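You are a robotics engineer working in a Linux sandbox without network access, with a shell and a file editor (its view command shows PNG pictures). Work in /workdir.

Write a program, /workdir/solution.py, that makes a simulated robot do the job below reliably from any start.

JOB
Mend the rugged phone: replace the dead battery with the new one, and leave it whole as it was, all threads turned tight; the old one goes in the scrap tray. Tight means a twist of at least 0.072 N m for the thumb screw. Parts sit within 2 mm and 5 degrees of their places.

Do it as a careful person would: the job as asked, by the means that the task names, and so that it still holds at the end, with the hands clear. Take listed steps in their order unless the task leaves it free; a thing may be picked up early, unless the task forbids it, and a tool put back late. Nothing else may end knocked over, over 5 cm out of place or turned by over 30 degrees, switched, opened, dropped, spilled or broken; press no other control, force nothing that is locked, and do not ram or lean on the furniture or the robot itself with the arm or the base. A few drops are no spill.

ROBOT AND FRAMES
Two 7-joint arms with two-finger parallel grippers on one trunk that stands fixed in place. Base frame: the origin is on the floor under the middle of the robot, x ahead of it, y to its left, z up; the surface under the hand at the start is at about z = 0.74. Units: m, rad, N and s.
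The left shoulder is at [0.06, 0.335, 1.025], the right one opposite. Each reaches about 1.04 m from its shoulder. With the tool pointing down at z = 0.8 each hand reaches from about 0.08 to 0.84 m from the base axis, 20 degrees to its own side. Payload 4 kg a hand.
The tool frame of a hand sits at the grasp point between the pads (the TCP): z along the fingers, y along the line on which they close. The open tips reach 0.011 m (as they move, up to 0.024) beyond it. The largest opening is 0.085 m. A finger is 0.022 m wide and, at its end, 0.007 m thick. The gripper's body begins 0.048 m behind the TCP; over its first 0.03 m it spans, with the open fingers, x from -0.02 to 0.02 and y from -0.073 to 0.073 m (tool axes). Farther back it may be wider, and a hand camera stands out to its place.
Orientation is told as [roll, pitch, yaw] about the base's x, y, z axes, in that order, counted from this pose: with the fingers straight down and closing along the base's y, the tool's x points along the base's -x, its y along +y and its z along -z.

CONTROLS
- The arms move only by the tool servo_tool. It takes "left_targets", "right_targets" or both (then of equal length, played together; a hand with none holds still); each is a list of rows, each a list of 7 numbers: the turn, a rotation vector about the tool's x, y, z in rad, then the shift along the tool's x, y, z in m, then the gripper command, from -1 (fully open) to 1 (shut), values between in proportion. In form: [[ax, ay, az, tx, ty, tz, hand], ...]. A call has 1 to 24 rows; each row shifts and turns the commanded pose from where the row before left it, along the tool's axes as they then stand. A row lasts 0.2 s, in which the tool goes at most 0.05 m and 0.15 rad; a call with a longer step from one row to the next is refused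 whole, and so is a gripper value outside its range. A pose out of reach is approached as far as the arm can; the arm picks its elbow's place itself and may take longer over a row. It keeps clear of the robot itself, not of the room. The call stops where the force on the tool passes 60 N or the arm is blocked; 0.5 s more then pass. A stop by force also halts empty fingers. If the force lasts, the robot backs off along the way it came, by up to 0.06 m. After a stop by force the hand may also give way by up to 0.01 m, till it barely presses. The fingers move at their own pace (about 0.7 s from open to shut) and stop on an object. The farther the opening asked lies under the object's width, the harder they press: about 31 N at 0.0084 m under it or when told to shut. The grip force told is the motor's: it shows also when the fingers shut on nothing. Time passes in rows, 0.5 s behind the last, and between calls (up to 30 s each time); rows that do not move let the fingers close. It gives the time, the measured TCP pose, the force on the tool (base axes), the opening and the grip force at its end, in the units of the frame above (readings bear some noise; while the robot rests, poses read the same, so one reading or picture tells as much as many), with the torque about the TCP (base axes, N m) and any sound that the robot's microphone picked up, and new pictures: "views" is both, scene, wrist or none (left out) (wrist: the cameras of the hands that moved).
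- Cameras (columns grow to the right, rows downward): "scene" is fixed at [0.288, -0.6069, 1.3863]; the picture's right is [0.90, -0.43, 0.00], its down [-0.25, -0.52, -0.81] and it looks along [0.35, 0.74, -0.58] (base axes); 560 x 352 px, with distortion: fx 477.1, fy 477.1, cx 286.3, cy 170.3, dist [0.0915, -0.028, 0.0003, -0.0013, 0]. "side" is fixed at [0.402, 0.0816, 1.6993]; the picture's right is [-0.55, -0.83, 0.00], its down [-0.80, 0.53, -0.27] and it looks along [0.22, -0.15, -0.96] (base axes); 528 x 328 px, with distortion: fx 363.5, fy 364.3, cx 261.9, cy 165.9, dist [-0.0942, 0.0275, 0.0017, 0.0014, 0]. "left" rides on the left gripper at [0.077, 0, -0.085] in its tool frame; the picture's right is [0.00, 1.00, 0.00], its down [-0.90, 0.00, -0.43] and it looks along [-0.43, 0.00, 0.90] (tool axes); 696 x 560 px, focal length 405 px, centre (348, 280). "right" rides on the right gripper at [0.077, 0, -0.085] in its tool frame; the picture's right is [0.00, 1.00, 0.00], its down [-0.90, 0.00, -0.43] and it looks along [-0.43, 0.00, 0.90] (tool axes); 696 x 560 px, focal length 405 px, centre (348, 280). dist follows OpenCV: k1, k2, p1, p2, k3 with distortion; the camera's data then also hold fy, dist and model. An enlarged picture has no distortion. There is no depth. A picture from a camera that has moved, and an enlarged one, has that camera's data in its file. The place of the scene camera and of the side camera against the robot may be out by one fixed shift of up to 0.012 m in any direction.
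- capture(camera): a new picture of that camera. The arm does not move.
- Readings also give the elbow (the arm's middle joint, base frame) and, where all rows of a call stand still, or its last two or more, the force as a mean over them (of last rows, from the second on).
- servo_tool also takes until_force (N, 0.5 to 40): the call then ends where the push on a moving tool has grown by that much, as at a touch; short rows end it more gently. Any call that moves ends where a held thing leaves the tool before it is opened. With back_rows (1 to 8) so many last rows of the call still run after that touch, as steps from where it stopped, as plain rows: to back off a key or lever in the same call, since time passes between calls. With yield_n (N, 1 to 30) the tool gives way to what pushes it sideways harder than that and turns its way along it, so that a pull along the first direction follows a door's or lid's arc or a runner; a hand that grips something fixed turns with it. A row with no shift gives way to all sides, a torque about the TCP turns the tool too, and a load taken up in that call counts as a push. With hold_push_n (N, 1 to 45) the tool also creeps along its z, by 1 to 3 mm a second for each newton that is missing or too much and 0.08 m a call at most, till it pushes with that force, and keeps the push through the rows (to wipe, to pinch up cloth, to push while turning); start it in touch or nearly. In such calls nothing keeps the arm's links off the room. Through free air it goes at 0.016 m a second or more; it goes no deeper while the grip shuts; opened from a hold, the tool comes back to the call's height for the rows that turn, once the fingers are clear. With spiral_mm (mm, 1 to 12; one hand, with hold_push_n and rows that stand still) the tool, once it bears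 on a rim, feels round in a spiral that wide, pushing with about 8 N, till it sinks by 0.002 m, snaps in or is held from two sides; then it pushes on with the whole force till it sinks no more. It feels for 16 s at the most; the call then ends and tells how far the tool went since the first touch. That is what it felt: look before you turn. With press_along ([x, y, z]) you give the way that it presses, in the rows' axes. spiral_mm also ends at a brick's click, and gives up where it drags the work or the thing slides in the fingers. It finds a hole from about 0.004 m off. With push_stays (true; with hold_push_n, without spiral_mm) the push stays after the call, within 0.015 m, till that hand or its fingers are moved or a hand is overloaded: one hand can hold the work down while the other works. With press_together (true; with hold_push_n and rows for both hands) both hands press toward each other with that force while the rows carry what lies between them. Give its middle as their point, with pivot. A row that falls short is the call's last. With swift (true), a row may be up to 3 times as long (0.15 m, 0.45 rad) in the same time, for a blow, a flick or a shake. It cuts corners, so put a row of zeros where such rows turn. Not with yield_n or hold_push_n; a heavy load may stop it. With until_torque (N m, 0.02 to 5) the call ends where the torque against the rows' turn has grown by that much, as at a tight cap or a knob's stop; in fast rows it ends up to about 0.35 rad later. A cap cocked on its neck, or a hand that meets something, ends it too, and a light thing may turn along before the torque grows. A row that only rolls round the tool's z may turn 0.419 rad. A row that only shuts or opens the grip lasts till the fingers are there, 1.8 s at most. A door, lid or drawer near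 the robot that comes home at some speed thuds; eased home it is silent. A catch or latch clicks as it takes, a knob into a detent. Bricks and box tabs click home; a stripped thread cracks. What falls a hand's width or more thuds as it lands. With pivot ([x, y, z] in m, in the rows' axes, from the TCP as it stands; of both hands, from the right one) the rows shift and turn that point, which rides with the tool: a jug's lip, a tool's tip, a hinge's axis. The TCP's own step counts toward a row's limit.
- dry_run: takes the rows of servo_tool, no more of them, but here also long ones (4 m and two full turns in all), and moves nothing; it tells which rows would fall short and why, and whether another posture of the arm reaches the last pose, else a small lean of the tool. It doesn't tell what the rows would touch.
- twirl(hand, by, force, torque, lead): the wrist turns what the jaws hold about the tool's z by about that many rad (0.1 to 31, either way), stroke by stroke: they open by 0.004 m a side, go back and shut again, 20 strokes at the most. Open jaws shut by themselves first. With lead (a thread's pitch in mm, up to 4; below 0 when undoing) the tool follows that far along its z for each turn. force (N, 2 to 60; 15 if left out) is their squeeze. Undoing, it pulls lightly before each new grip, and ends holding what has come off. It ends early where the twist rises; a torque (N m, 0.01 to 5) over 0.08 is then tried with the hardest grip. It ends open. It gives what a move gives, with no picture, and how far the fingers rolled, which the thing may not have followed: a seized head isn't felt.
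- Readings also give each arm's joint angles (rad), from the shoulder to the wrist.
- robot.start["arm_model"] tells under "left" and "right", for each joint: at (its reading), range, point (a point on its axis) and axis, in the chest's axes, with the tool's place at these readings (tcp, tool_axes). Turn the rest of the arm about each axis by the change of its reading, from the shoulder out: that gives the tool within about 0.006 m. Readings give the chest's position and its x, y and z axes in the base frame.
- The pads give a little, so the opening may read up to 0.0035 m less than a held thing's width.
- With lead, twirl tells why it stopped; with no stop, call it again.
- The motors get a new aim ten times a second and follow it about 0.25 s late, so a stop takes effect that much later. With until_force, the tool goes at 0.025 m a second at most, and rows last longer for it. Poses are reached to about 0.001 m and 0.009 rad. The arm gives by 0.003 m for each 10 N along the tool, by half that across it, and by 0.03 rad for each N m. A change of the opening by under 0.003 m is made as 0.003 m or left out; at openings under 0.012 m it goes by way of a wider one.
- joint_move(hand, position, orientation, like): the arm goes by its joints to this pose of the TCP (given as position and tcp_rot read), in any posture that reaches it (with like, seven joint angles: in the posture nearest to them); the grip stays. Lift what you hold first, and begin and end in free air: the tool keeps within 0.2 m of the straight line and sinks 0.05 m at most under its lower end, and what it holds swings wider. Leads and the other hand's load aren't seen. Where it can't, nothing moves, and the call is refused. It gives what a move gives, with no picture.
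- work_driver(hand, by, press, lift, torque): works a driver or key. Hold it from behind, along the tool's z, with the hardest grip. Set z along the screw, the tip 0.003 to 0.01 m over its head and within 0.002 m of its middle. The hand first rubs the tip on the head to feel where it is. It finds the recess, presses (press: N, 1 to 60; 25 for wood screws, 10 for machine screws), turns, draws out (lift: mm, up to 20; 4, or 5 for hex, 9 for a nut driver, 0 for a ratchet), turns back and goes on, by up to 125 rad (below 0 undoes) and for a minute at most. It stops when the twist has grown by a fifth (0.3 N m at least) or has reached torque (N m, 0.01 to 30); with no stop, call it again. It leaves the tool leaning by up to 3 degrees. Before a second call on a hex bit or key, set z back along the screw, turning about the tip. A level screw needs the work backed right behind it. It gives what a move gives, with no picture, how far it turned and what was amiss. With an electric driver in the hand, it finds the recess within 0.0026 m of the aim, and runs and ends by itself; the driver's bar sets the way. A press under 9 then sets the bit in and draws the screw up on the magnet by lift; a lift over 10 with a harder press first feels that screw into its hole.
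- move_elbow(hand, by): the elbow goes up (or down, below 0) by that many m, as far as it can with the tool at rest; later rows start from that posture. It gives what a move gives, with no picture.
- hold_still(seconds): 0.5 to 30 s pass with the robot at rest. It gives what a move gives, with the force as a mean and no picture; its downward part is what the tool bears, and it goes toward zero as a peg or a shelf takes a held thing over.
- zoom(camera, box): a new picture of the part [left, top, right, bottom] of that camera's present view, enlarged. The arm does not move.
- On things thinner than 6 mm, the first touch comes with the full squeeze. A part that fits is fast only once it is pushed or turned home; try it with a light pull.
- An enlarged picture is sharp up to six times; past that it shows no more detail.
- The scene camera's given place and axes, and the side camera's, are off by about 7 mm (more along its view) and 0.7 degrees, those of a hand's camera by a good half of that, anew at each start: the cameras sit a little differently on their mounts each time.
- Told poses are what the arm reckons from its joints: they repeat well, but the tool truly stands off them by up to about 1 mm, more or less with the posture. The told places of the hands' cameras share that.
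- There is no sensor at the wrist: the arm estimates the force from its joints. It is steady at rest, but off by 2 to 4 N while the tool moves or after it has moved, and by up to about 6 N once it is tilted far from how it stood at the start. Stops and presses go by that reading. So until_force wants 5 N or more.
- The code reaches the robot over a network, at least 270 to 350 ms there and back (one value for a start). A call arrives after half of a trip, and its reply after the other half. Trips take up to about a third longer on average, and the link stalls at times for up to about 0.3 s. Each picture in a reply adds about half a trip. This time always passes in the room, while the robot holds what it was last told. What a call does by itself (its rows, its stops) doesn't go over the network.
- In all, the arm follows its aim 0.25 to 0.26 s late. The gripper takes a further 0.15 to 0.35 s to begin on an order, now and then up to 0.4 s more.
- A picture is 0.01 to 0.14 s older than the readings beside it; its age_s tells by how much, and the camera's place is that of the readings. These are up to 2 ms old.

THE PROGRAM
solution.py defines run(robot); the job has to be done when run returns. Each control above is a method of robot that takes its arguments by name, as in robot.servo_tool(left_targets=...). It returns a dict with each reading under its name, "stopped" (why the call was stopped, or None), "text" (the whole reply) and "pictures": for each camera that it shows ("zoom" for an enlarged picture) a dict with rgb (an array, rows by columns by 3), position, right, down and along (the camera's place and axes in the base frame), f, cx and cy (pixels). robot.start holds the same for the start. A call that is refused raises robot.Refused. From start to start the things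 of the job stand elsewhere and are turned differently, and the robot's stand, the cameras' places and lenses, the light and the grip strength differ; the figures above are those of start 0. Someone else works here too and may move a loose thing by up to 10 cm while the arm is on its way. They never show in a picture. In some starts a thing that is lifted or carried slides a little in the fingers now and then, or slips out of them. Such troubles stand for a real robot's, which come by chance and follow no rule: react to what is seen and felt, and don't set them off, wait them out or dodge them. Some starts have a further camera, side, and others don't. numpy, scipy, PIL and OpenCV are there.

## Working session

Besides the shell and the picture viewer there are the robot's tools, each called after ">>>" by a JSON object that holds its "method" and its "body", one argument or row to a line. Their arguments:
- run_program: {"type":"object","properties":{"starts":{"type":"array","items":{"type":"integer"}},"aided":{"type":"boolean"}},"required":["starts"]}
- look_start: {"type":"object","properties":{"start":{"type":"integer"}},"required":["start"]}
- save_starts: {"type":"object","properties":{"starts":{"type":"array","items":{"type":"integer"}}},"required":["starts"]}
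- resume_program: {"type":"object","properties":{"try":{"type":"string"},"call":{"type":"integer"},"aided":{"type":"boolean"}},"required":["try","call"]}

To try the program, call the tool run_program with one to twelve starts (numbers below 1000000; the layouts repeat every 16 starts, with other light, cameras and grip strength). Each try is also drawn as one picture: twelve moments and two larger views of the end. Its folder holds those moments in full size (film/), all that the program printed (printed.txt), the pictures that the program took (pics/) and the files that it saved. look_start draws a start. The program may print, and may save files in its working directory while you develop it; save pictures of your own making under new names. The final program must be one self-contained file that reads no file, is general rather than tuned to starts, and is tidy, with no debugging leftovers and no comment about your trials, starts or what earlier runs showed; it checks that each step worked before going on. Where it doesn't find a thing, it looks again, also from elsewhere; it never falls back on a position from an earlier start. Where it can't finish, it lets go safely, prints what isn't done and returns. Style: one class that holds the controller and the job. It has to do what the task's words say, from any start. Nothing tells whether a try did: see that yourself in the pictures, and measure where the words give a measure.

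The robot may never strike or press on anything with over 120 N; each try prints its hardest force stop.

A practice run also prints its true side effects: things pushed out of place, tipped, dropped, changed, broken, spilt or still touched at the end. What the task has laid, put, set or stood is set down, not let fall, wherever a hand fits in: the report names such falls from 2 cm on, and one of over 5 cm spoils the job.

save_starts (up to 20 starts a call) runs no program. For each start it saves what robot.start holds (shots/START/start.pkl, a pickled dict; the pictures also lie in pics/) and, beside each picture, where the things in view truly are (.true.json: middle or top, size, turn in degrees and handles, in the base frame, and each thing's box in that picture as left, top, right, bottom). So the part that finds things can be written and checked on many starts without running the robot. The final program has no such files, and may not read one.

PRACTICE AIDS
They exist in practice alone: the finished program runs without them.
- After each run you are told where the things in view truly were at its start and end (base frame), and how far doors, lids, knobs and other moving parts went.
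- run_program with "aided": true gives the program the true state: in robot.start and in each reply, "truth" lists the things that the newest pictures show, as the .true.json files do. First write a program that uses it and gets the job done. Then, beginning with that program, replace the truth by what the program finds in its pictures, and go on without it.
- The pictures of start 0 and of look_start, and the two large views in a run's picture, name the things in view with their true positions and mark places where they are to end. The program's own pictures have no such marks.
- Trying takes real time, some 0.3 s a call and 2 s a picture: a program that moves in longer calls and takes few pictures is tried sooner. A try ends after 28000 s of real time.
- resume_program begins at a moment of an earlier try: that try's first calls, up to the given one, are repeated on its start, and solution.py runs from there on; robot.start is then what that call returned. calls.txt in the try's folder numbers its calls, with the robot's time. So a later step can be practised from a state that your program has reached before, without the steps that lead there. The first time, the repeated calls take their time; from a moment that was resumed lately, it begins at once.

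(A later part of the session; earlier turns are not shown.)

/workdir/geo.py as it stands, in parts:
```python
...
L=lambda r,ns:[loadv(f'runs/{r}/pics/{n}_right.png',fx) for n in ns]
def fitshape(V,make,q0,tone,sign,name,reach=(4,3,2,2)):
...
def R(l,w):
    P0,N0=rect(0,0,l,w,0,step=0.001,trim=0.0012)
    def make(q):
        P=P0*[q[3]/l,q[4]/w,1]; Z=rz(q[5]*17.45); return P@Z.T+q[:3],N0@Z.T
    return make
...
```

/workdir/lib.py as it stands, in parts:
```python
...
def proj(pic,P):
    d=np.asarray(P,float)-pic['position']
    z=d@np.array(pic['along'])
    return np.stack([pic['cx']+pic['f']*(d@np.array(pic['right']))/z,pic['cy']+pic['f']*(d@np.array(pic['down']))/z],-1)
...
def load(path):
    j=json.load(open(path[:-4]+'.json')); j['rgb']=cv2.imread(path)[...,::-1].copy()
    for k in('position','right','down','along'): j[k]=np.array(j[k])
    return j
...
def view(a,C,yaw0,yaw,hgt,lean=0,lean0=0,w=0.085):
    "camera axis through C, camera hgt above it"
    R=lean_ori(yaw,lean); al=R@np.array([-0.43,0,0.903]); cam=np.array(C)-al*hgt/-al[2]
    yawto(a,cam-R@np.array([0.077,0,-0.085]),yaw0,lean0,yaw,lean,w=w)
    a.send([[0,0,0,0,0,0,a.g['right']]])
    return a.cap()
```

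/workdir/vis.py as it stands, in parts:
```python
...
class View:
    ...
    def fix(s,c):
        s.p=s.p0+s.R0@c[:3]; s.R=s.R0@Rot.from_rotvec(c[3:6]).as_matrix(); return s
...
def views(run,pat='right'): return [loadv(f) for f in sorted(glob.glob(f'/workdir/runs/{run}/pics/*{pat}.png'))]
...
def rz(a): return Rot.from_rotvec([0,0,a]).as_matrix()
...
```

View /workdir/v.png

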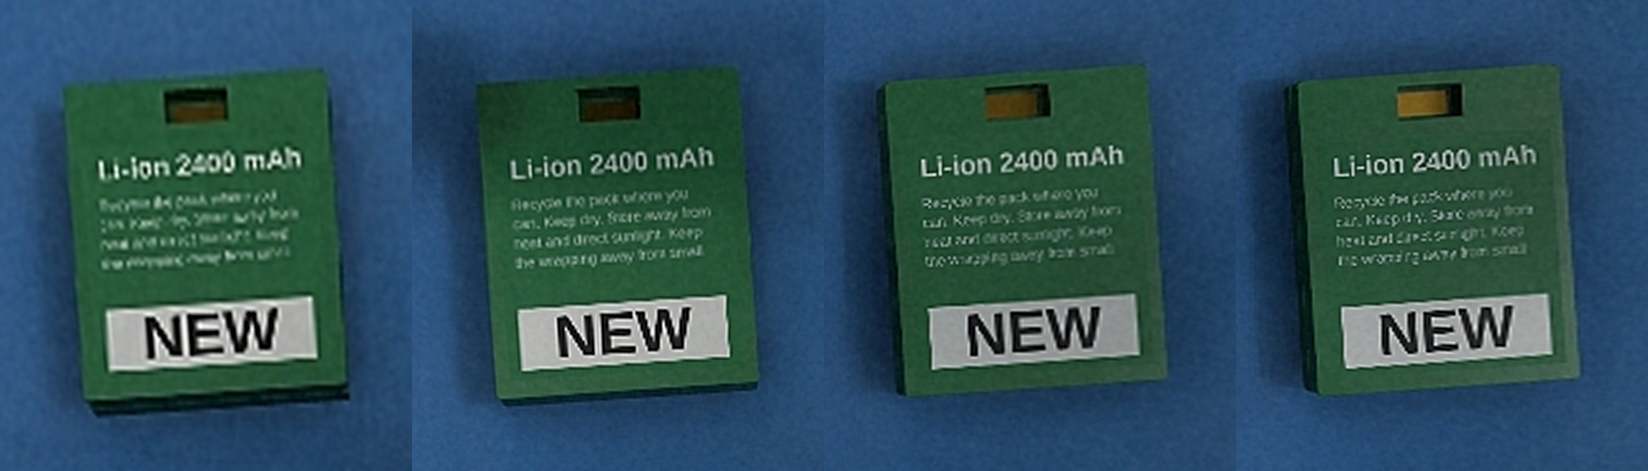

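```bash
cd /workdir && cat > geo2.py <<'E'
exec(open('geo.py').read().split("V=L('015_start0'")[0])
V=views('016_start0'); V=[v.fix(fx) for v in V[11:13]]+L('021_start0',(323,))
b=fitshape(V,R(.054,.045),[0.6845,-0.1665,0.7505,.054,.045,0.004],(0,1,0),1,'battery G',(2,2,2))
l=fitshape(V,R(.0104,.0354),[0.6672,-0.1677,0.7505,.0104,.0354,0.004],(1,0,0),1,'label')
s=fitshape(V,R(.0056,.0107),[0.706,-0.165,0.7505,.0056,.0107,0.004],(-1,1,0),-1,'socket')
Z=rz(l[5]*17.45); print((l[:3]-b[:3])@Z*1e3,(s[:3]-b[:3])@Z*1e3,(s[:3]-l[:3])@Z*1e3)
import pickle
print('colours: orange, green, red, blue, table')
for st in range(16):
    d=pickle.load(open(f'shots/{st}/start.pkl','rb'))
    T={}
    for x in glob.glob(f'shots/{st}/pics/*true.json')+glob.glob(f'shots/{st}/*true.json'):
        j=json.load(open(x))
        for t in (j if isinstance(j,list) else j.get('things',[])): T[t['name']]=t
    C=np.array(T['back cover']['centre']); B=np.array(T['new battery']['centre']); Y=np.array(T['scrap tray']['centre'])
    out=[]
    for P,c in ((C+[0.043,0.015,0.005],'right'),(B+[0,0,0.004],'right'),(Y+[0,0,-0.011],'left'),(C+[-0.04,-0.27,-0.025],'right'),(C+[-0.17,-0.17,-0.03],'right')):
        v=View(d['pictures'][c]); u=v.proj(P).astype(int)
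        out.append(np.median(v.rgb[u[1]-3:u[1]+4,u[0]-3:u[0]+4].reshape(-1,3),0).astype(int).tolist() if 4<u[0]<690 and 4<u[1]<555 else None)
    print(st,*out)
E
python3 geo2.py; for s in 0 1 2 4 7 8; do grep "stopped in" runs/016_start$s/printed.txt | cut -c1-150; done
```

```text
battery G [ 684.86 -165.91  749.97   53.94   44.94    3.89] rms 0.32
label [ 667.6  -167.08  750.22   10.48   35.5     3.93] rms 0.16
socket [ 706.46 -164.48  750.03    4.6    10.96    5.16] rms 0.88
[-17.3022   0.015    0.2474] [21.6402 -0.0501  0.0606] [38.9424 -0.0651 -0.1868]
colours: orange, green, red, blue, table
0 [181, 94, 34] [44, 99, 63] [162, 68, 64] [56, 100, 147] [165, 157, 132]
1 [152, 79, 29] [52, 90, 64] [121, 45, 43] [41, 74, 111] [105, 103, 88]
2 [128, 69, 30] [58, 101, 68] [107, 33, 31] [56, 93, 135] [161, 144, 118]
3 [169, 82, 29] [60, 97, 67] [161, 57, 54] [57, 98, 145] [164, 151, 127]
4 [28, 28, 28] [45, 106, 71] [135, 43, 42] [52, 93, 143] [153, 145, 125]
5 [194, 103, 38] [68, 121, 84] [163, 64, 61] [62, 109, 156] [166, 159, 131]
6 [123, 67, 24] [45, 84, 63] [151, 51, 49] [35, 69, 108] [97, 97, 83]
7 [140, 74, 28] [38, 81, 50] [168, 56, 50] [39, 72, 104] [124, 114, 91]
8 [171, 85, 32] [69, 115, 83] [173, 61, 58] [61, 105, 154] [142, 129, 109]
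9 [147, 76, 28] [57, 101, 74] [148, 51, 47] [49, 89, 136] [139, 135, 116]
10 [156, 82, 27] [58, 98, 66] [152, 60, 54] [50, 85, 120] [146, 131, 104]
11 [26, 30, 30] [63, 123, 98] [129, 43, 41] [50, 97, 155] [143, 149, 134]
12 [243, 124, 45] [87, 152, 102] [174, 55, 48] [83, 137, 192] [218, 199, 159]
13 [21, 22, 21] [57, 99, 68] [126, 40, 38] [47, 84, 120] [139, 132, 109]
14 [181, 92, 32] [67, 117, 79] [139, 46, 41] [57, 100, 142] [128, 119, 94]
15 [197, 100, 37] [57, 116, 79] [154, 48, 44] [66, 115, 172] [172, 158, 136]
[26] move t=32.2 p=[0.6492, -0.0249, 0.7986] r=[-0.002, 0.0, -1.567] F=[-1.0, -0.2, 0.5] T=[-0.05, -0.16, 0.11] w=0.0 gf=25.1 stopped in row 12 (right
[26] move t=34.8 p=[0.5991, -0.0252, 0.799] r=[0.0, 0.005, -1.567] F=[-0.5, -0.1, 1.0] T=[0.01, -0.03, 0.19] w=0.0 gf=24.9 stopped in row 12 (right ha
[26] move t=34.0 p=[0.6493, 0.025, 0.7986] r=[-0.004, -0.003, -1.569] F=[-0.2, 0.7, 1.5] T=[-0.16, -0.03, 0.0] w=0.0 gf=27.3 stopped in row 11 (right 
[26] move t=33.5 p=[0.6992, -0.0753, 0.7995] r=[0.0, 0.0, -1.569] F=[0.9, -0.1, -0.8] T=[0.03, 0.05, 0.14] w=0.0 gf=33.8 stopped in row 11 (right hand
[26] move t=32.5 p=[0.5996, -0.0251, 0.7991] r=[-0.004, 0.0, -1.567] F=[0.2, 0.0, 0.9] T=[-0.22, 0.01, 0.32] w=0.0 gf=26.2 stopped in row 10 (right ha
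[26] move t=33.3 p=[0.599, -0.0752, 0.7986] r=[0.004, 0.002, -1.569] F=[-0.8, -1.7, 1.5] T=[0.07, -0.31, 0.05] w=0.0 gf=32.0 stopped in row 10 (right 
```

```bash
cd /workdir && cat > job.py <<'E'
"""Replace the battery of a rugged phone that lies in a jig.

The right hand does the work and looks with its own camera; the left hand holds the phone
down while the clips are pulled. The two thumb screws stay standing in the cover.

A hand's stance is (x, y, z, yaw, lean): the point between its shut fingertips, its heading
(the way its camera looks), and how far its wrist is tipped toward that heading.
A part's frame lies in the middle of its top face. The phone's frame lies in the middle of
the bay, level with the rim, with x toward the phone's lenses.
"""
from collections import namedtuple

import cv2
import numpy as np
from scipy.optimize import least_squares
from scipy.spatial.transform import Rotation

PI = np.pi
View = namedtuple('View', 'rgb camera focal centre')
Part = namedtuple('Part', 'name size colour patch outline seat turn depth')
Trouble = RuntimeError


# ---------------------------------------------------------------------------- geometry

def frame(x=0.0, y=0.0, z=0.0, yaw=0.0, pitch=0.0, roll=0.0):
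    pose = np.eye(4)
    pose[:3, :3] = Rotation.from_euler('xyz', [roll, pitch, yaw]).as_matrix()
    pose[:3, 3] = x, y, z
    return pose


def placed(pose, points):
    return np.asarray(points, float) @ pose[:3, :3].T + pose[:3, 3]


def heading(pose):
    return np.arctan2(pose[1, 0], pose[0, 0])


def tilt(pose):
    return np.arccos(min(1.0, pose[2, 2]))


def nearest_angle(angle, near, period=2 * PI):
    return angle - period * np.round((angle - near) / period)


def stance_of(pose, near_yaw):
    return np.array([*pose[:3, 3], nearest_angle(heading(pose), near_yaw), -np.arcsin(pose[2, 0])])


def up(height):
    return np.array([0, 0, height, 0, 0.0])


# ---------------------------------------------------------------------------- the robot

TIP = 0.024                         # from the TCP to the shut fingertips
TOOL = frame(z=TIP, pitch=PI)       # the tool's frame in the hand's frame
SHOULDER = np.array([0.06, -0.335, 1.025])
WRIST, REACH = 0.3335, 0.716        # fingertips to wrist; right shoulder to wrist at the most
WIDE = 0.085
LEFT_REST = np.array([0.38, 0.28, 1.03, 2.1, 0.0])


def tip_rise(opening, lean=0.0):
    """How far the fingers' lowest corner stands above the stance's point."""
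    rise = np.interp(opening, [0.016, 0.03, 0.045, 0.055, 0.065, 0.075, 0.085],
                     [0.0, 0.0007, 0.0026, 0.0043, 0.0066, 0.0096, 0.0133])
    return rise * np.cos(lean) - 0.011 * abs(np.sin(lean))


def stretch(stance):
    return np.linalg.norm(placed(frame(*stance), [0, 0, WRIST]) - SHOULDER)


def bearing(point):
    return np.arctan2(point[1] - SHOULDER[1], point[0] - SHOULDER[0])


def within_reach(point, yaw):
    """The most upright stance at a point that the right arm reaches."""
    side = -1 if np.cos(yaw - bearing(point)) > 0 else 1
    stances = [np.array([*point, yaw, side * lean]) for lean in np.arange(0, 0.7, 0.02)]
    return next((s for s in stances if stretch(s) <= REACH), min(stances, key=stretch))


def roll_range(point):
    """The headings between which the right wrist rolls freely over a point."""
    return bearing(point) - 5.75, bearing(point) - 0.15


# ---------------------------------------------------------------------------- the things

def box_edge(x, z, length, width, tone):
    """Rows of point, outward normal and tone: the mix of R, G and B that falls outward."""
    rows = []
    for nx, ny, half, run in ((1, 0, length, width), (-1, 0, length, width),
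                              (0, 1, width, length), (0, -1, width, length)):
        for t in np.linspace(0.0012 - run / 2, run / 2 - 0.0012, int(run / 0.002) + 1):
            rows.append([x + nx * half / 2 - ny * t, ny * half / 2 + nx * t, z, nx, ny, 0, *tone])
    return np.array(rows)


def ring_edge(x, z, radius, tone):
    return np.array([[x + radius * np.cos(a), radius * np.sin(a), z, np.cos(a), np.sin(a), 0, *tone]
                     for a in np.arange(20) * PI / 10])


SCREW_X = 0.0591
MAT_Z, TABLE_Z = -0.0255, -0.0295   # below the phone's rim
NOMINAL_RIM = 0.769
STRIPES = np.vstack([box_edge(0.011 * i, 0.0008, 0.004, 0.04, (-1, 0, 0)) for i in range(-3, 4)])
OPEN_PHONE = np.vstack([ring_edge(SCREW_X, 0, 0.0025, (0, 0, -1)), ring_edge(-SCREW_X, 0, 0.0025, (0, 0, -1)),
                        box_edge(0, 0, 0.1068, 0.0468, (0, 0, -1))])
SOCKET = np.vstack([box_edge(0.0421, -0.0057, 0.011, 0.016, (1, 0, 0)),
                    box_edge(0.0421, -0.0057, 0.0056, 0.0107, (-1, 0, 0))])

# patch: x, length and width of the coloured area; seat: x and z in the phone's frame;
# turn: the hand's heading against the part's; depth: of the fingertips below the top face.
COVER = Part('cover', (0.134, 0.058, 0.0109), 'orange', (0, 0.134, 0.058),
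             np.vstack([STRIPES, box_edge(0, 0, 0.134, 0.058, (1, 0, -1))]), (0, 0.0053), -PI, 0.0045)
BRACKET = Part('bracket', (0.012, 0.054, 0.005), 'white', (0, 0.012, 0.054),
               box_edge(0, 0, 0.0118, 0.0539, (0.7, 0.3, 0)), (-0.012, -0.0005), -1.5 * PI, 0.0042)
CONNECTOR = Part('connector', (0.036, 0.015, 0.008), 'orange', (0, 0.036, 0.015),
                 box_edge(0, 0, 0.0359, 0.0149, (1, 0, -0.3)), (0.0281, -0.0005), -PI, 0.0043)
NEW_BATTERY = Part('new battery', (0.054, 0.045, 0.007), 'green', (0, 0.054, 0.045),
                   np.vstack([box_edge(0, 0, 0.054, 0.045, (-0.3, 1, -0.5)),
                              box_edge(-0.0173, 0.0002, 0.0105, 0.0355, (1, 0, 0))]),
                   (-0.008, -0.0056), -0.5 * PI, 0.006)
DEAD_BATTERY = Part('dead battery', (0.054, 0.045, 0.007), 'red', (-0.0173, 0.0105, 0.0355),
                    np.vstack([box_edge(0, 0, 0.054, 0.045, (-0.6, -0.2, 0)),
                               box_edge(-0.0173, 0.0002, 0.0105, 0.0355, (1, -1, 0))]),
                    (-0.008, -0.0056), -0.5 * PI, 0.006)
TRAY = Part('scrap tray', (0.11, 0.13, 0.017), 'red', (0, 0.11, 0.13), None, None, None, None)
MAT = Part('mat', (0.216, 0.216, 0.004), 'blue', (0, 0.216, 0.216), None, None, None, None)
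MAT_FITTINGS = ((0.094, 0.055, 0.026, 0.074), (-0.056, 0.058, 0.008, 0.082), (-0.086, 0.058, 0.008, 0.082))


# ---------------------------------------------------------------------------- seeing

def project(view, points):
    local = (points - view.camera[:3, 3]) @ view.camera[:3, :3]
    return view.centre + view.focal * local[..., :2] / np.maximum(local[..., 2:], 1e-3)


def sample(image, pixels, outside=0):
    pixels = np.clip(pixels, -1e4, 1e4).astype(np.float32)
    return cv2.remap(image, pixels[..., 0], pixels[..., 1], cv2.INTER_LINEAR, borderValue=outside)


def ground_grid(centre, half, z, step=0.002):
    offsets = np.arange(-half, half + step / 2, step)
    x, y = np.meshgrid(centre[0] + offsets, centre[1] + offsets, indexing='ij')
    return np.stack([x, y, np.full_like(x, z)], -1)


def colour_map(rgb, colour):
    """1 where the picture has the colour, -1 where it has another, 0 where it is too dark to tell."""
    r, g, b = cv2.GaussianBlur(rgb, (0, 0), 1.0).transpose(2, 0, 1)
    value = np.maximum(np.maximum(r, g), b)
    light = np.percentile(value[::8, ::8], 75)
    mask = {'orange': (g < 0.82 * r) & (b < 0.62 * r) & (g - b > 0.14 * r),
            'red': (g < 0.62 * r) & (g - b < 0.12 * r),
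            'green': (g > 1.2 * r) & (g > 1.08 * b),
            'blue': (b > 1.15 * g) & (b > 1.5 * r),
            'white': (b > 0.88 * r) & (r > 0.72 * b) & (r > 0.7 * light),
            'table': (r > 0.85 * g) & (g > 0.8 * r) & (b < g) & (b > 0.6 * g) & (g > 0.45 * light)}[colour]
    return np.where(mask & (value > 0.2 * light), 1, np.where(value > 0.4 * light, -1, 0)).astype(np.float32)


def inside(points, pose, length, width):
    local = (points - pose[:3, 3]) @ pose[:3, :3]
    return (abs(local[..., 0]) <= length / 2) & (abs(local[..., 1]) <= width / 2)


def spot(view, part, centre, half, z, count=1):
    """The best matches of a part's coloured patch at height z, as (score, pose)."""
    shift, length, width = part.patch
    grid = ground_grid(centre, half + length / 2, z)
    colours = sample(colour_map(view.rgb, part.colour), project(view, grid))
    stencil = ground_grid((0, 0), 0.002 * np.ceil(np.hypot(length, width) / 0.004 + 6), 0)
    yaws = np.arange(-15, 15) * PI / 30
    scores = []
    for yaw in yaws:
        core = inside(stencil, frame(yaw=yaw), length, width).astype(np.float32)
        band = inside(stencil, frame(yaw=yaw), length + 0.02, width + 0.02) - core
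        scores.append(cv2.filter2D(colours, -1, core / core.sum(), borderType=cv2.BORDER_CONSTANT)
                      - cv2.filter2D(colours.clip(0), -1, band / band.sum(), borderType=cv2.BORDER_CONSTANT))
    scores = np.array(scores)
    matches = []
    for _ in range(count):
        k, i, j = np.unravel_index(scores.argmax(), scores.shape)
        matches.append((scores[k, i, j], frame(*grid[i, j], yaws[k])))
        scores[:, np.linalg.norm(grid - grid[i, j], axis=-1) < max(length, width) / 2] = -1
    return matches


def image_normals(view, outline, pose):
    points, outward = placed(pose, outline[:, :3]), outline[:, 3:6] @ pose[:3, :3].T
    pixels = project(view, points)
    along = project(view, points + 1e-4 * np.cross(pose[:3, 2], outward)) - pixels
    normals = along[:, ::-1] * [1, -1] / np.linalg.norm(along, axis=1, keepdims=True)
    return pixels, normals * np.sign(((project(view, points + 1e-4 * outward) - pixels) * normals).sum(1))[:, None]


def snap(view, outline, pose, span, turn=0.06):
    """Shifts and turns a pose in its own plane to where the outline meets the most edges."""
    soft = cv2.GaussianBlur(view.rgb, (0, 0), 1.2)
    shifts = ground_grid((0, 0), span, 0, 0.0008).reshape(-1, 1, 3)
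    best = []
    for yaw in np.linspace(-turn, turn, 2 * int(np.ceil(turn / 0.03)) + 1):
        turned = pose @ frame(yaw=yaw)
        normals = image_normals(view, outline, turned)[1]
        pixels = project(view, placed(turned, outline[:, :3] + shifts))
        fall = ((sample(soft, pixels - 1.5 * normals) - sample(soft, pixels + 1.5 * normals)) * outline[:, 6:]).sum(-1)
        score = (fall / (abs(fall) + 20)).mean(1)
        best.append((score.max(), turned @ frame(*shifts[score.argmax(), 0])))
    return max(best, key=lambda match: match[0])[1]


def find_edges(view, outline, pose, reach):
    """For each outline point: the edge near it in the picture, its normal, and whether it is clear."""
    pixels, normals = image_normals(view, outline, pose)
    steps = np.arange(-reach - 1.5, reach + 1.6, 0.5)
    line = pixels[:, None] + steps[:, None] * normals[:, None]
    profile = sum(sample(view.rgb, line + side * normals[:, None, ::-1] * [1, -1]) for side in (-1, 0, 1)) / 3
    profile = (profile * outline[:, None, 6:]).sum(-1)
    fall = profile[:, :-4] - profile[:, 4:]
    rows, peak = np.arange(len(fall)), fall[:, 1:-1].argmax(1) + 1
    before, top, after = fall[rows, peak - 1], fall[rows, peak], fall[rows, peak + 1]
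    offset = steps[peak + 2] + 0.25 * np.clip((before - after) / np.minimum(before - 2 * top + after, -1e-6), -2, 2)
    in_view = (pixels > 8).all(1) & (pixels < np.array(view.rgb.shape[1::-1]) - 8).all(1)
    return pixels + offset[:, None] * normals, normals, in_view & (top > 7) & (top >= before) & (top >= after)


def misfit(view, outline, pose, edges):
    pixels, normals, clear = edges
    return ((project(view, placed(pose, outline[:, :3])) - pixels) * normals).sum(1)[clear]


FLAT = np.array([3e-3, 3e-3, 1e-6, 0.1, 1e-5, 1e-5])
FREE = np.array([5e-3, 5e-3, 5e-3, 0.1, 0.1, 0.1])


def fit(view, outline, start, slack):
    """The pose that lays an outline on its edges, and the share of the outline that then agrees."""
    change = np.zeros(6)
    for reach in (3.5, 2.5, 2):
        edges = find_edges(view, outline, start @ frame(*change * slack), reach)
        change = least_squares(lambda c: np.r_[misfit(view, outline, start @ frame(*c * slack), edges), 0.5 * c],
                               change, loss='cauchy', f_scale=0.5, max_nfev=25).x
    pose = start @ frame(*change * slack)
    return pose, (abs(misfit(view, outline, pose, edges)) < 1).sum() / len(outline)


def recognise(view, part, centre, half, z, near_yaw):
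    """Finds a part around a point; gives its pose, or None."""
    found = []
    for score, patch in spot(view, part, centre, half, z, count=3):
        if score < 0.25:
            break
        yaw = nearest_angle(heading(patch), near_yaw, PI)
        for way in (0, PI) if part in (NEW_BATTERY, DEAD_BATTERY) else (0,):
            rough = frame(*patch[:3, 3], yaw + way) @ frame(-part.patch[0])
            pose, share = fit(view, part.outline, snap(view, part.outline, rough, 0.005), FREE)
            found.append((share, pose))
        if max(share for share, _ in found) > 0.75:
            break
    share, pose = max(found, key=lambda match: match[0], default=(0, None))
    return pose if share > 0.55 else None
E
sed -i 's/if part in (NEW_BATTERY, DEAD_BATTERY)/if "battery" in part.name/' job.py
cat > vt.py <<'E'
from job import *
import json,glob,pickle,time
import vis
np.set_printoptions(precision=4,suppress=True,linewidth=170)
def mk(pic,fix=np.zeros(6)):
    v=vis.View(pic,fix); T=np.eye(4); T[:3,:3]=v.R; T[:3,3]=v.p
    return View(np.asarray(pic['rgb']).astype(np.float32),T,pic['f'],v.c-0.5)
def ld(path,fix=np.zeros(6)):
    j=json.load(open(path[:-4]+'.json')); j['rgb']=cv2.imread(path)[...,::-1].copy(); return mk(j,fix)
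def truth(st):
    T={}
    for x in glob.glob(f'shots/{st}/pics/*true.json')+glob.glob(f'shots/{st}/*true.json'):
        j=json.load(open(x))
        for t in (j if isinstance(j,list) else j.get('things',[])): T[t['name']]=t
    return T
def sp(T): return None if T is None else f'({T[0,3]:.4f},{T[1,3]:.4f},{T[2,3]:.4f}) yaw {np.degrees(heading(T)):.1f} tilt {np.degrees(tilt(T)):.1f}'
def draw(view,items,gamma=0.7,scale=1):
    im=(np.clip(view.rgb/255,0,1)**gamma*255).astype(np.uint8); im=np.ascontiguousarray(cv2.resize(im,None,fx=scale,fy=scale,interpolation=cv2.INTER_CUBIC))
    for o,T in items:
        for u in project(view,placed(T,o[:,:3])): cv2.circle(im,tuple(int(x) for x in np.round((u+0.5)*scale-0.5)),0 if scale==1 else 1,(255,0,255),-1)
    return im[::-1,::-1]
E
cat > t3.py <<'E'
from vt import *
for s in (0,1,2,4,7,8):
    F=sorted(glob.glob(f'runs/016_start{s}/pics/*right.png')); fx=np.load(f'fix{s}.npy'); T=truth(s); C=T['back cover']['centre']
    v=ld(F[2],fx); t=time.process_time()
    print(s,'cover',[round(float(a),2) for a,b in spot(v,COVER,(0.62,-0.05),0.25,0.774,3)],sp(recognise(v,COVER,(0.62,-0.05),0.25,0.774,0)),round(time.process_time()-t,2))
    m=spot(v,MAT,(C[0],C[1]-0.2),0.1,0.744)[0]; print('   mat',round(float(m[0]),2),sp(np.linalg.inv(frame(*C))@m[1]))
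    m=spot(v,TRAY,C,0.25,0.757)[0]; print('   tray',round(float(m[0]),2),sp(m[1]),T['scrap tray']['centre'])
    for i in (2,10,11,12):
        v=ld(F[i],fx); print('   bat',i,[round(float(a),2) for a,b in spot(v,NEW_BATTERY,(C[0],C[1]-0.2),0.15,0.751,2)],sp(recognise(v,NEW_BATTERY,(C[0],C[1]-0.2),0.15,0.751,0)),T['new battery']['centre'],T['new battery']['yaw']+90)
E
python3 t3.py
```

```text
0 cover [0.76, 0.48, 0.47] (0.6689,-0.0207,0.7765) yaw 0.1 tilt 0.6 4.42
   mat 0.66 (0.0180,-0.2080,-0.0250) yaw -90.0 tilt 0.0
   tray 0.81 (0.5200,-0.0290,0.7570) yaw 0.0 tilt 0.0 [0.516, -0.033, 0.755]
   bat 2 [0.61, 0.0] (0.6853,-0.1661,0.7495) yaw 4.0 tilt 0.3 [0.683, -0.166, 0.747] 4.0
   bat 10 [0.6, 0.0] (0.6845,-0.1658,0.7505) yaw 3.9 tilt 0.3 [0.683, -0.166, 0.747] 4.0
   bat 11 [0.62, 0.0] (0.6847,-0.1659,0.7503) yaw 3.9 tilt 0.2 [0.683, -0.166, 0.747] 4.0
   bat 12 [0.6, 0.0] (0.6848,-0.1658,0.7501) yaw 3.9 tilt 0.3 [0.683, -0.166, 0.747] 4.0
1 cover [0.75, 0.46, 0.42] (0.6173,-0.0225,0.7771) yaw 0.2 tilt 0.4 3.73
   mat 0.64 (0.0180,-0.2100,-0.0250) yaw -90.0 tilt 0.0
   tray 0.68 (0.6180,0.1510,0.7570) yaw -90.0 tilt 0.0 [0.618, 0.17, 0.755]
   bat 2 [0.59, 0.0] (0.6280,-0.1950,0.7508) yaw -35.1 tilt 0.5 [0.627, -0.194, 0.747] -35.0
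   bat 10 [0.59, 0.0] (0.6268,-0.1954,0.7514) yaw -35.0 tilt 0.7 [0.627, -0.194, 0.747] -35.0
   bat 11 [0.59, 0.0] (0.6277,-0.1952,0.7505) yaw -35.0 tilt 0.2 [0.627, -0.194, 0.747] -35.0
   bat 12 [0.56, 0.0] (0.6276,-0.1950,0.7509) yaw -35.0 tilt 0.3 [0.627, -0.194, 0.747] -35.0
2 cover [0.74, 0.47, 0.41] (0.6651,0.0303,0.7774) yaw 0.6 tilt 0.8 3.07
   mat 0.73 (0.0180,-0.2060,-0.0250) yaw -90.0 tilt 0.0
   tray 0.67 (0.6660,0.2050,0.7570) yaw -90.0 tilt 0.0 [0.668, 0.22, 0.755]
   bat 2 [0.58, 0.0] (0.7317,-0.1778,0.7530) yaw 32.7 tilt 0.9 [0.735, -0.181, 0.747] 32.0
   bat 10 [0.53, 0.0] (0.7332,-0.1798,0.7509) yaw 32.6 tilt 0.6 [0.735, -0.181, 0.747] 32.0
   bat 11 [0.56, 0.0] (0.7337,-0.1801,0.7505) yaw 32.5 tilt 0.5 [0.735, -0.181, 0.747] 32.0
   bat 12 [0.36, 0.0] (0.7339,-0.1803,0.7503) yaw 32.5 tilt 0.4 [0.735, -0.181, 0.747] 32.0
4 cover [0.65, 0.18, 0.17] (0.7155,-0.0701,0.7768) yaw 0.5 tilt 0.6 2.9
   mat 0.62 (0.0180,-0.2060,-0.0250) yaw -90.0 tilt 0.0
   tray 0.62 (0.7160,0.1030,0.7570) yaw -90.0 tilt 0.0 [0.718, 0.12, 0.755]
   bat 2 [0.65, 0.0] (0.7460,-0.2851,0.7509) yaw 24.9 tilt 0.5 [0.747, -0.286, 0.747] 25.0
   bat 10 [0.61, 0.0] (0.7465,-0.2860,0.7502) yaw 24.8 tilt 0.3 [0.747, -0.286, 0.747] 25.0
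   bat 11 [0.61, 0.0] (0.7466,-0.2863,0.7503) yaw 24.8 tilt 0.4 [0.747, -0.286, 0.747] 25.0
   bat 12 [0.56, 0.0] (0.7464,-0.2859,0.7502) yaw 24.8 tilt 0.3 [0.747, -0.286, 0.747] 25.0
7 cover [0.74, 0.59, 0.51] (0.6180,-0.0196,0.7766) yaw 0.3 tilt 0.7 2.76
   mat 0.67 (0.0200,-0.2060,-0.0250) yaw -90.0 tilt 0.0
   tray 0.66 (0.6180,0.1550,0.7570) yaw -90.0 tilt 0.0 [0.618, 0.17, 0.755]
   bat 2 [0.6, 0.0] (0.5963,-0.1835,0.7558) yaw -31.0 tilt 8.6 [0.595, -0.185, 0.753] -31.0
   bat 10 [0.57, 0.0] (0.5965,-0.1837,0.7560) yaw -31.1 tilt 8.9 [0.595, -0.185, 0.753] -31.0
   bat 11 [0.53, 0.0] (0.5971,-0.1837,0.7554) yaw -31.1 tilt 8.9 [0.595, -0.185, 0.753] -31.0
   bat 12 [0.51, 0.0] (0.5971,-0.1835,0.7557) yaw -31.0 tilt 8.5 [0.595, -0.185, 0.753] -31.0
8 cover [0.76, 0.62, 0.44] (0.6172,-0.0716,0.7777) yaw -0.0 tilt 0.9 2.55
   mat 0.75 (0.0180,-0.2080,-0.0250) yaw -90.0 tilt 0.0
   tray 0.68 (0.6200,0.1010,0.7570) yaw -90.0 tilt 0.0 [0.618, 0.12, 0.755]
   bat 2 [0.6, 0.0] (0.5894,-0.2292,0.7555) yaw -12.3 tilt 10.9 [0.589, -0.229, 0.753] -12.0
   bat 10 [0.51, 0.0] (0.5892,-0.2294,0.7590) yaw -12.1 tilt 12.3 [0.589, -0.229, 0.753] -12.0
   bat 11 [0.51, 0.0] (0.5901,-0.2286,0.7568) yaw -12.4 tilt 11.6 [0.589, -0.229, 0.753] -12.0
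   bat 12 [0.49, 0.0] None [0.589, -0.229, 0.753] -12.0
```

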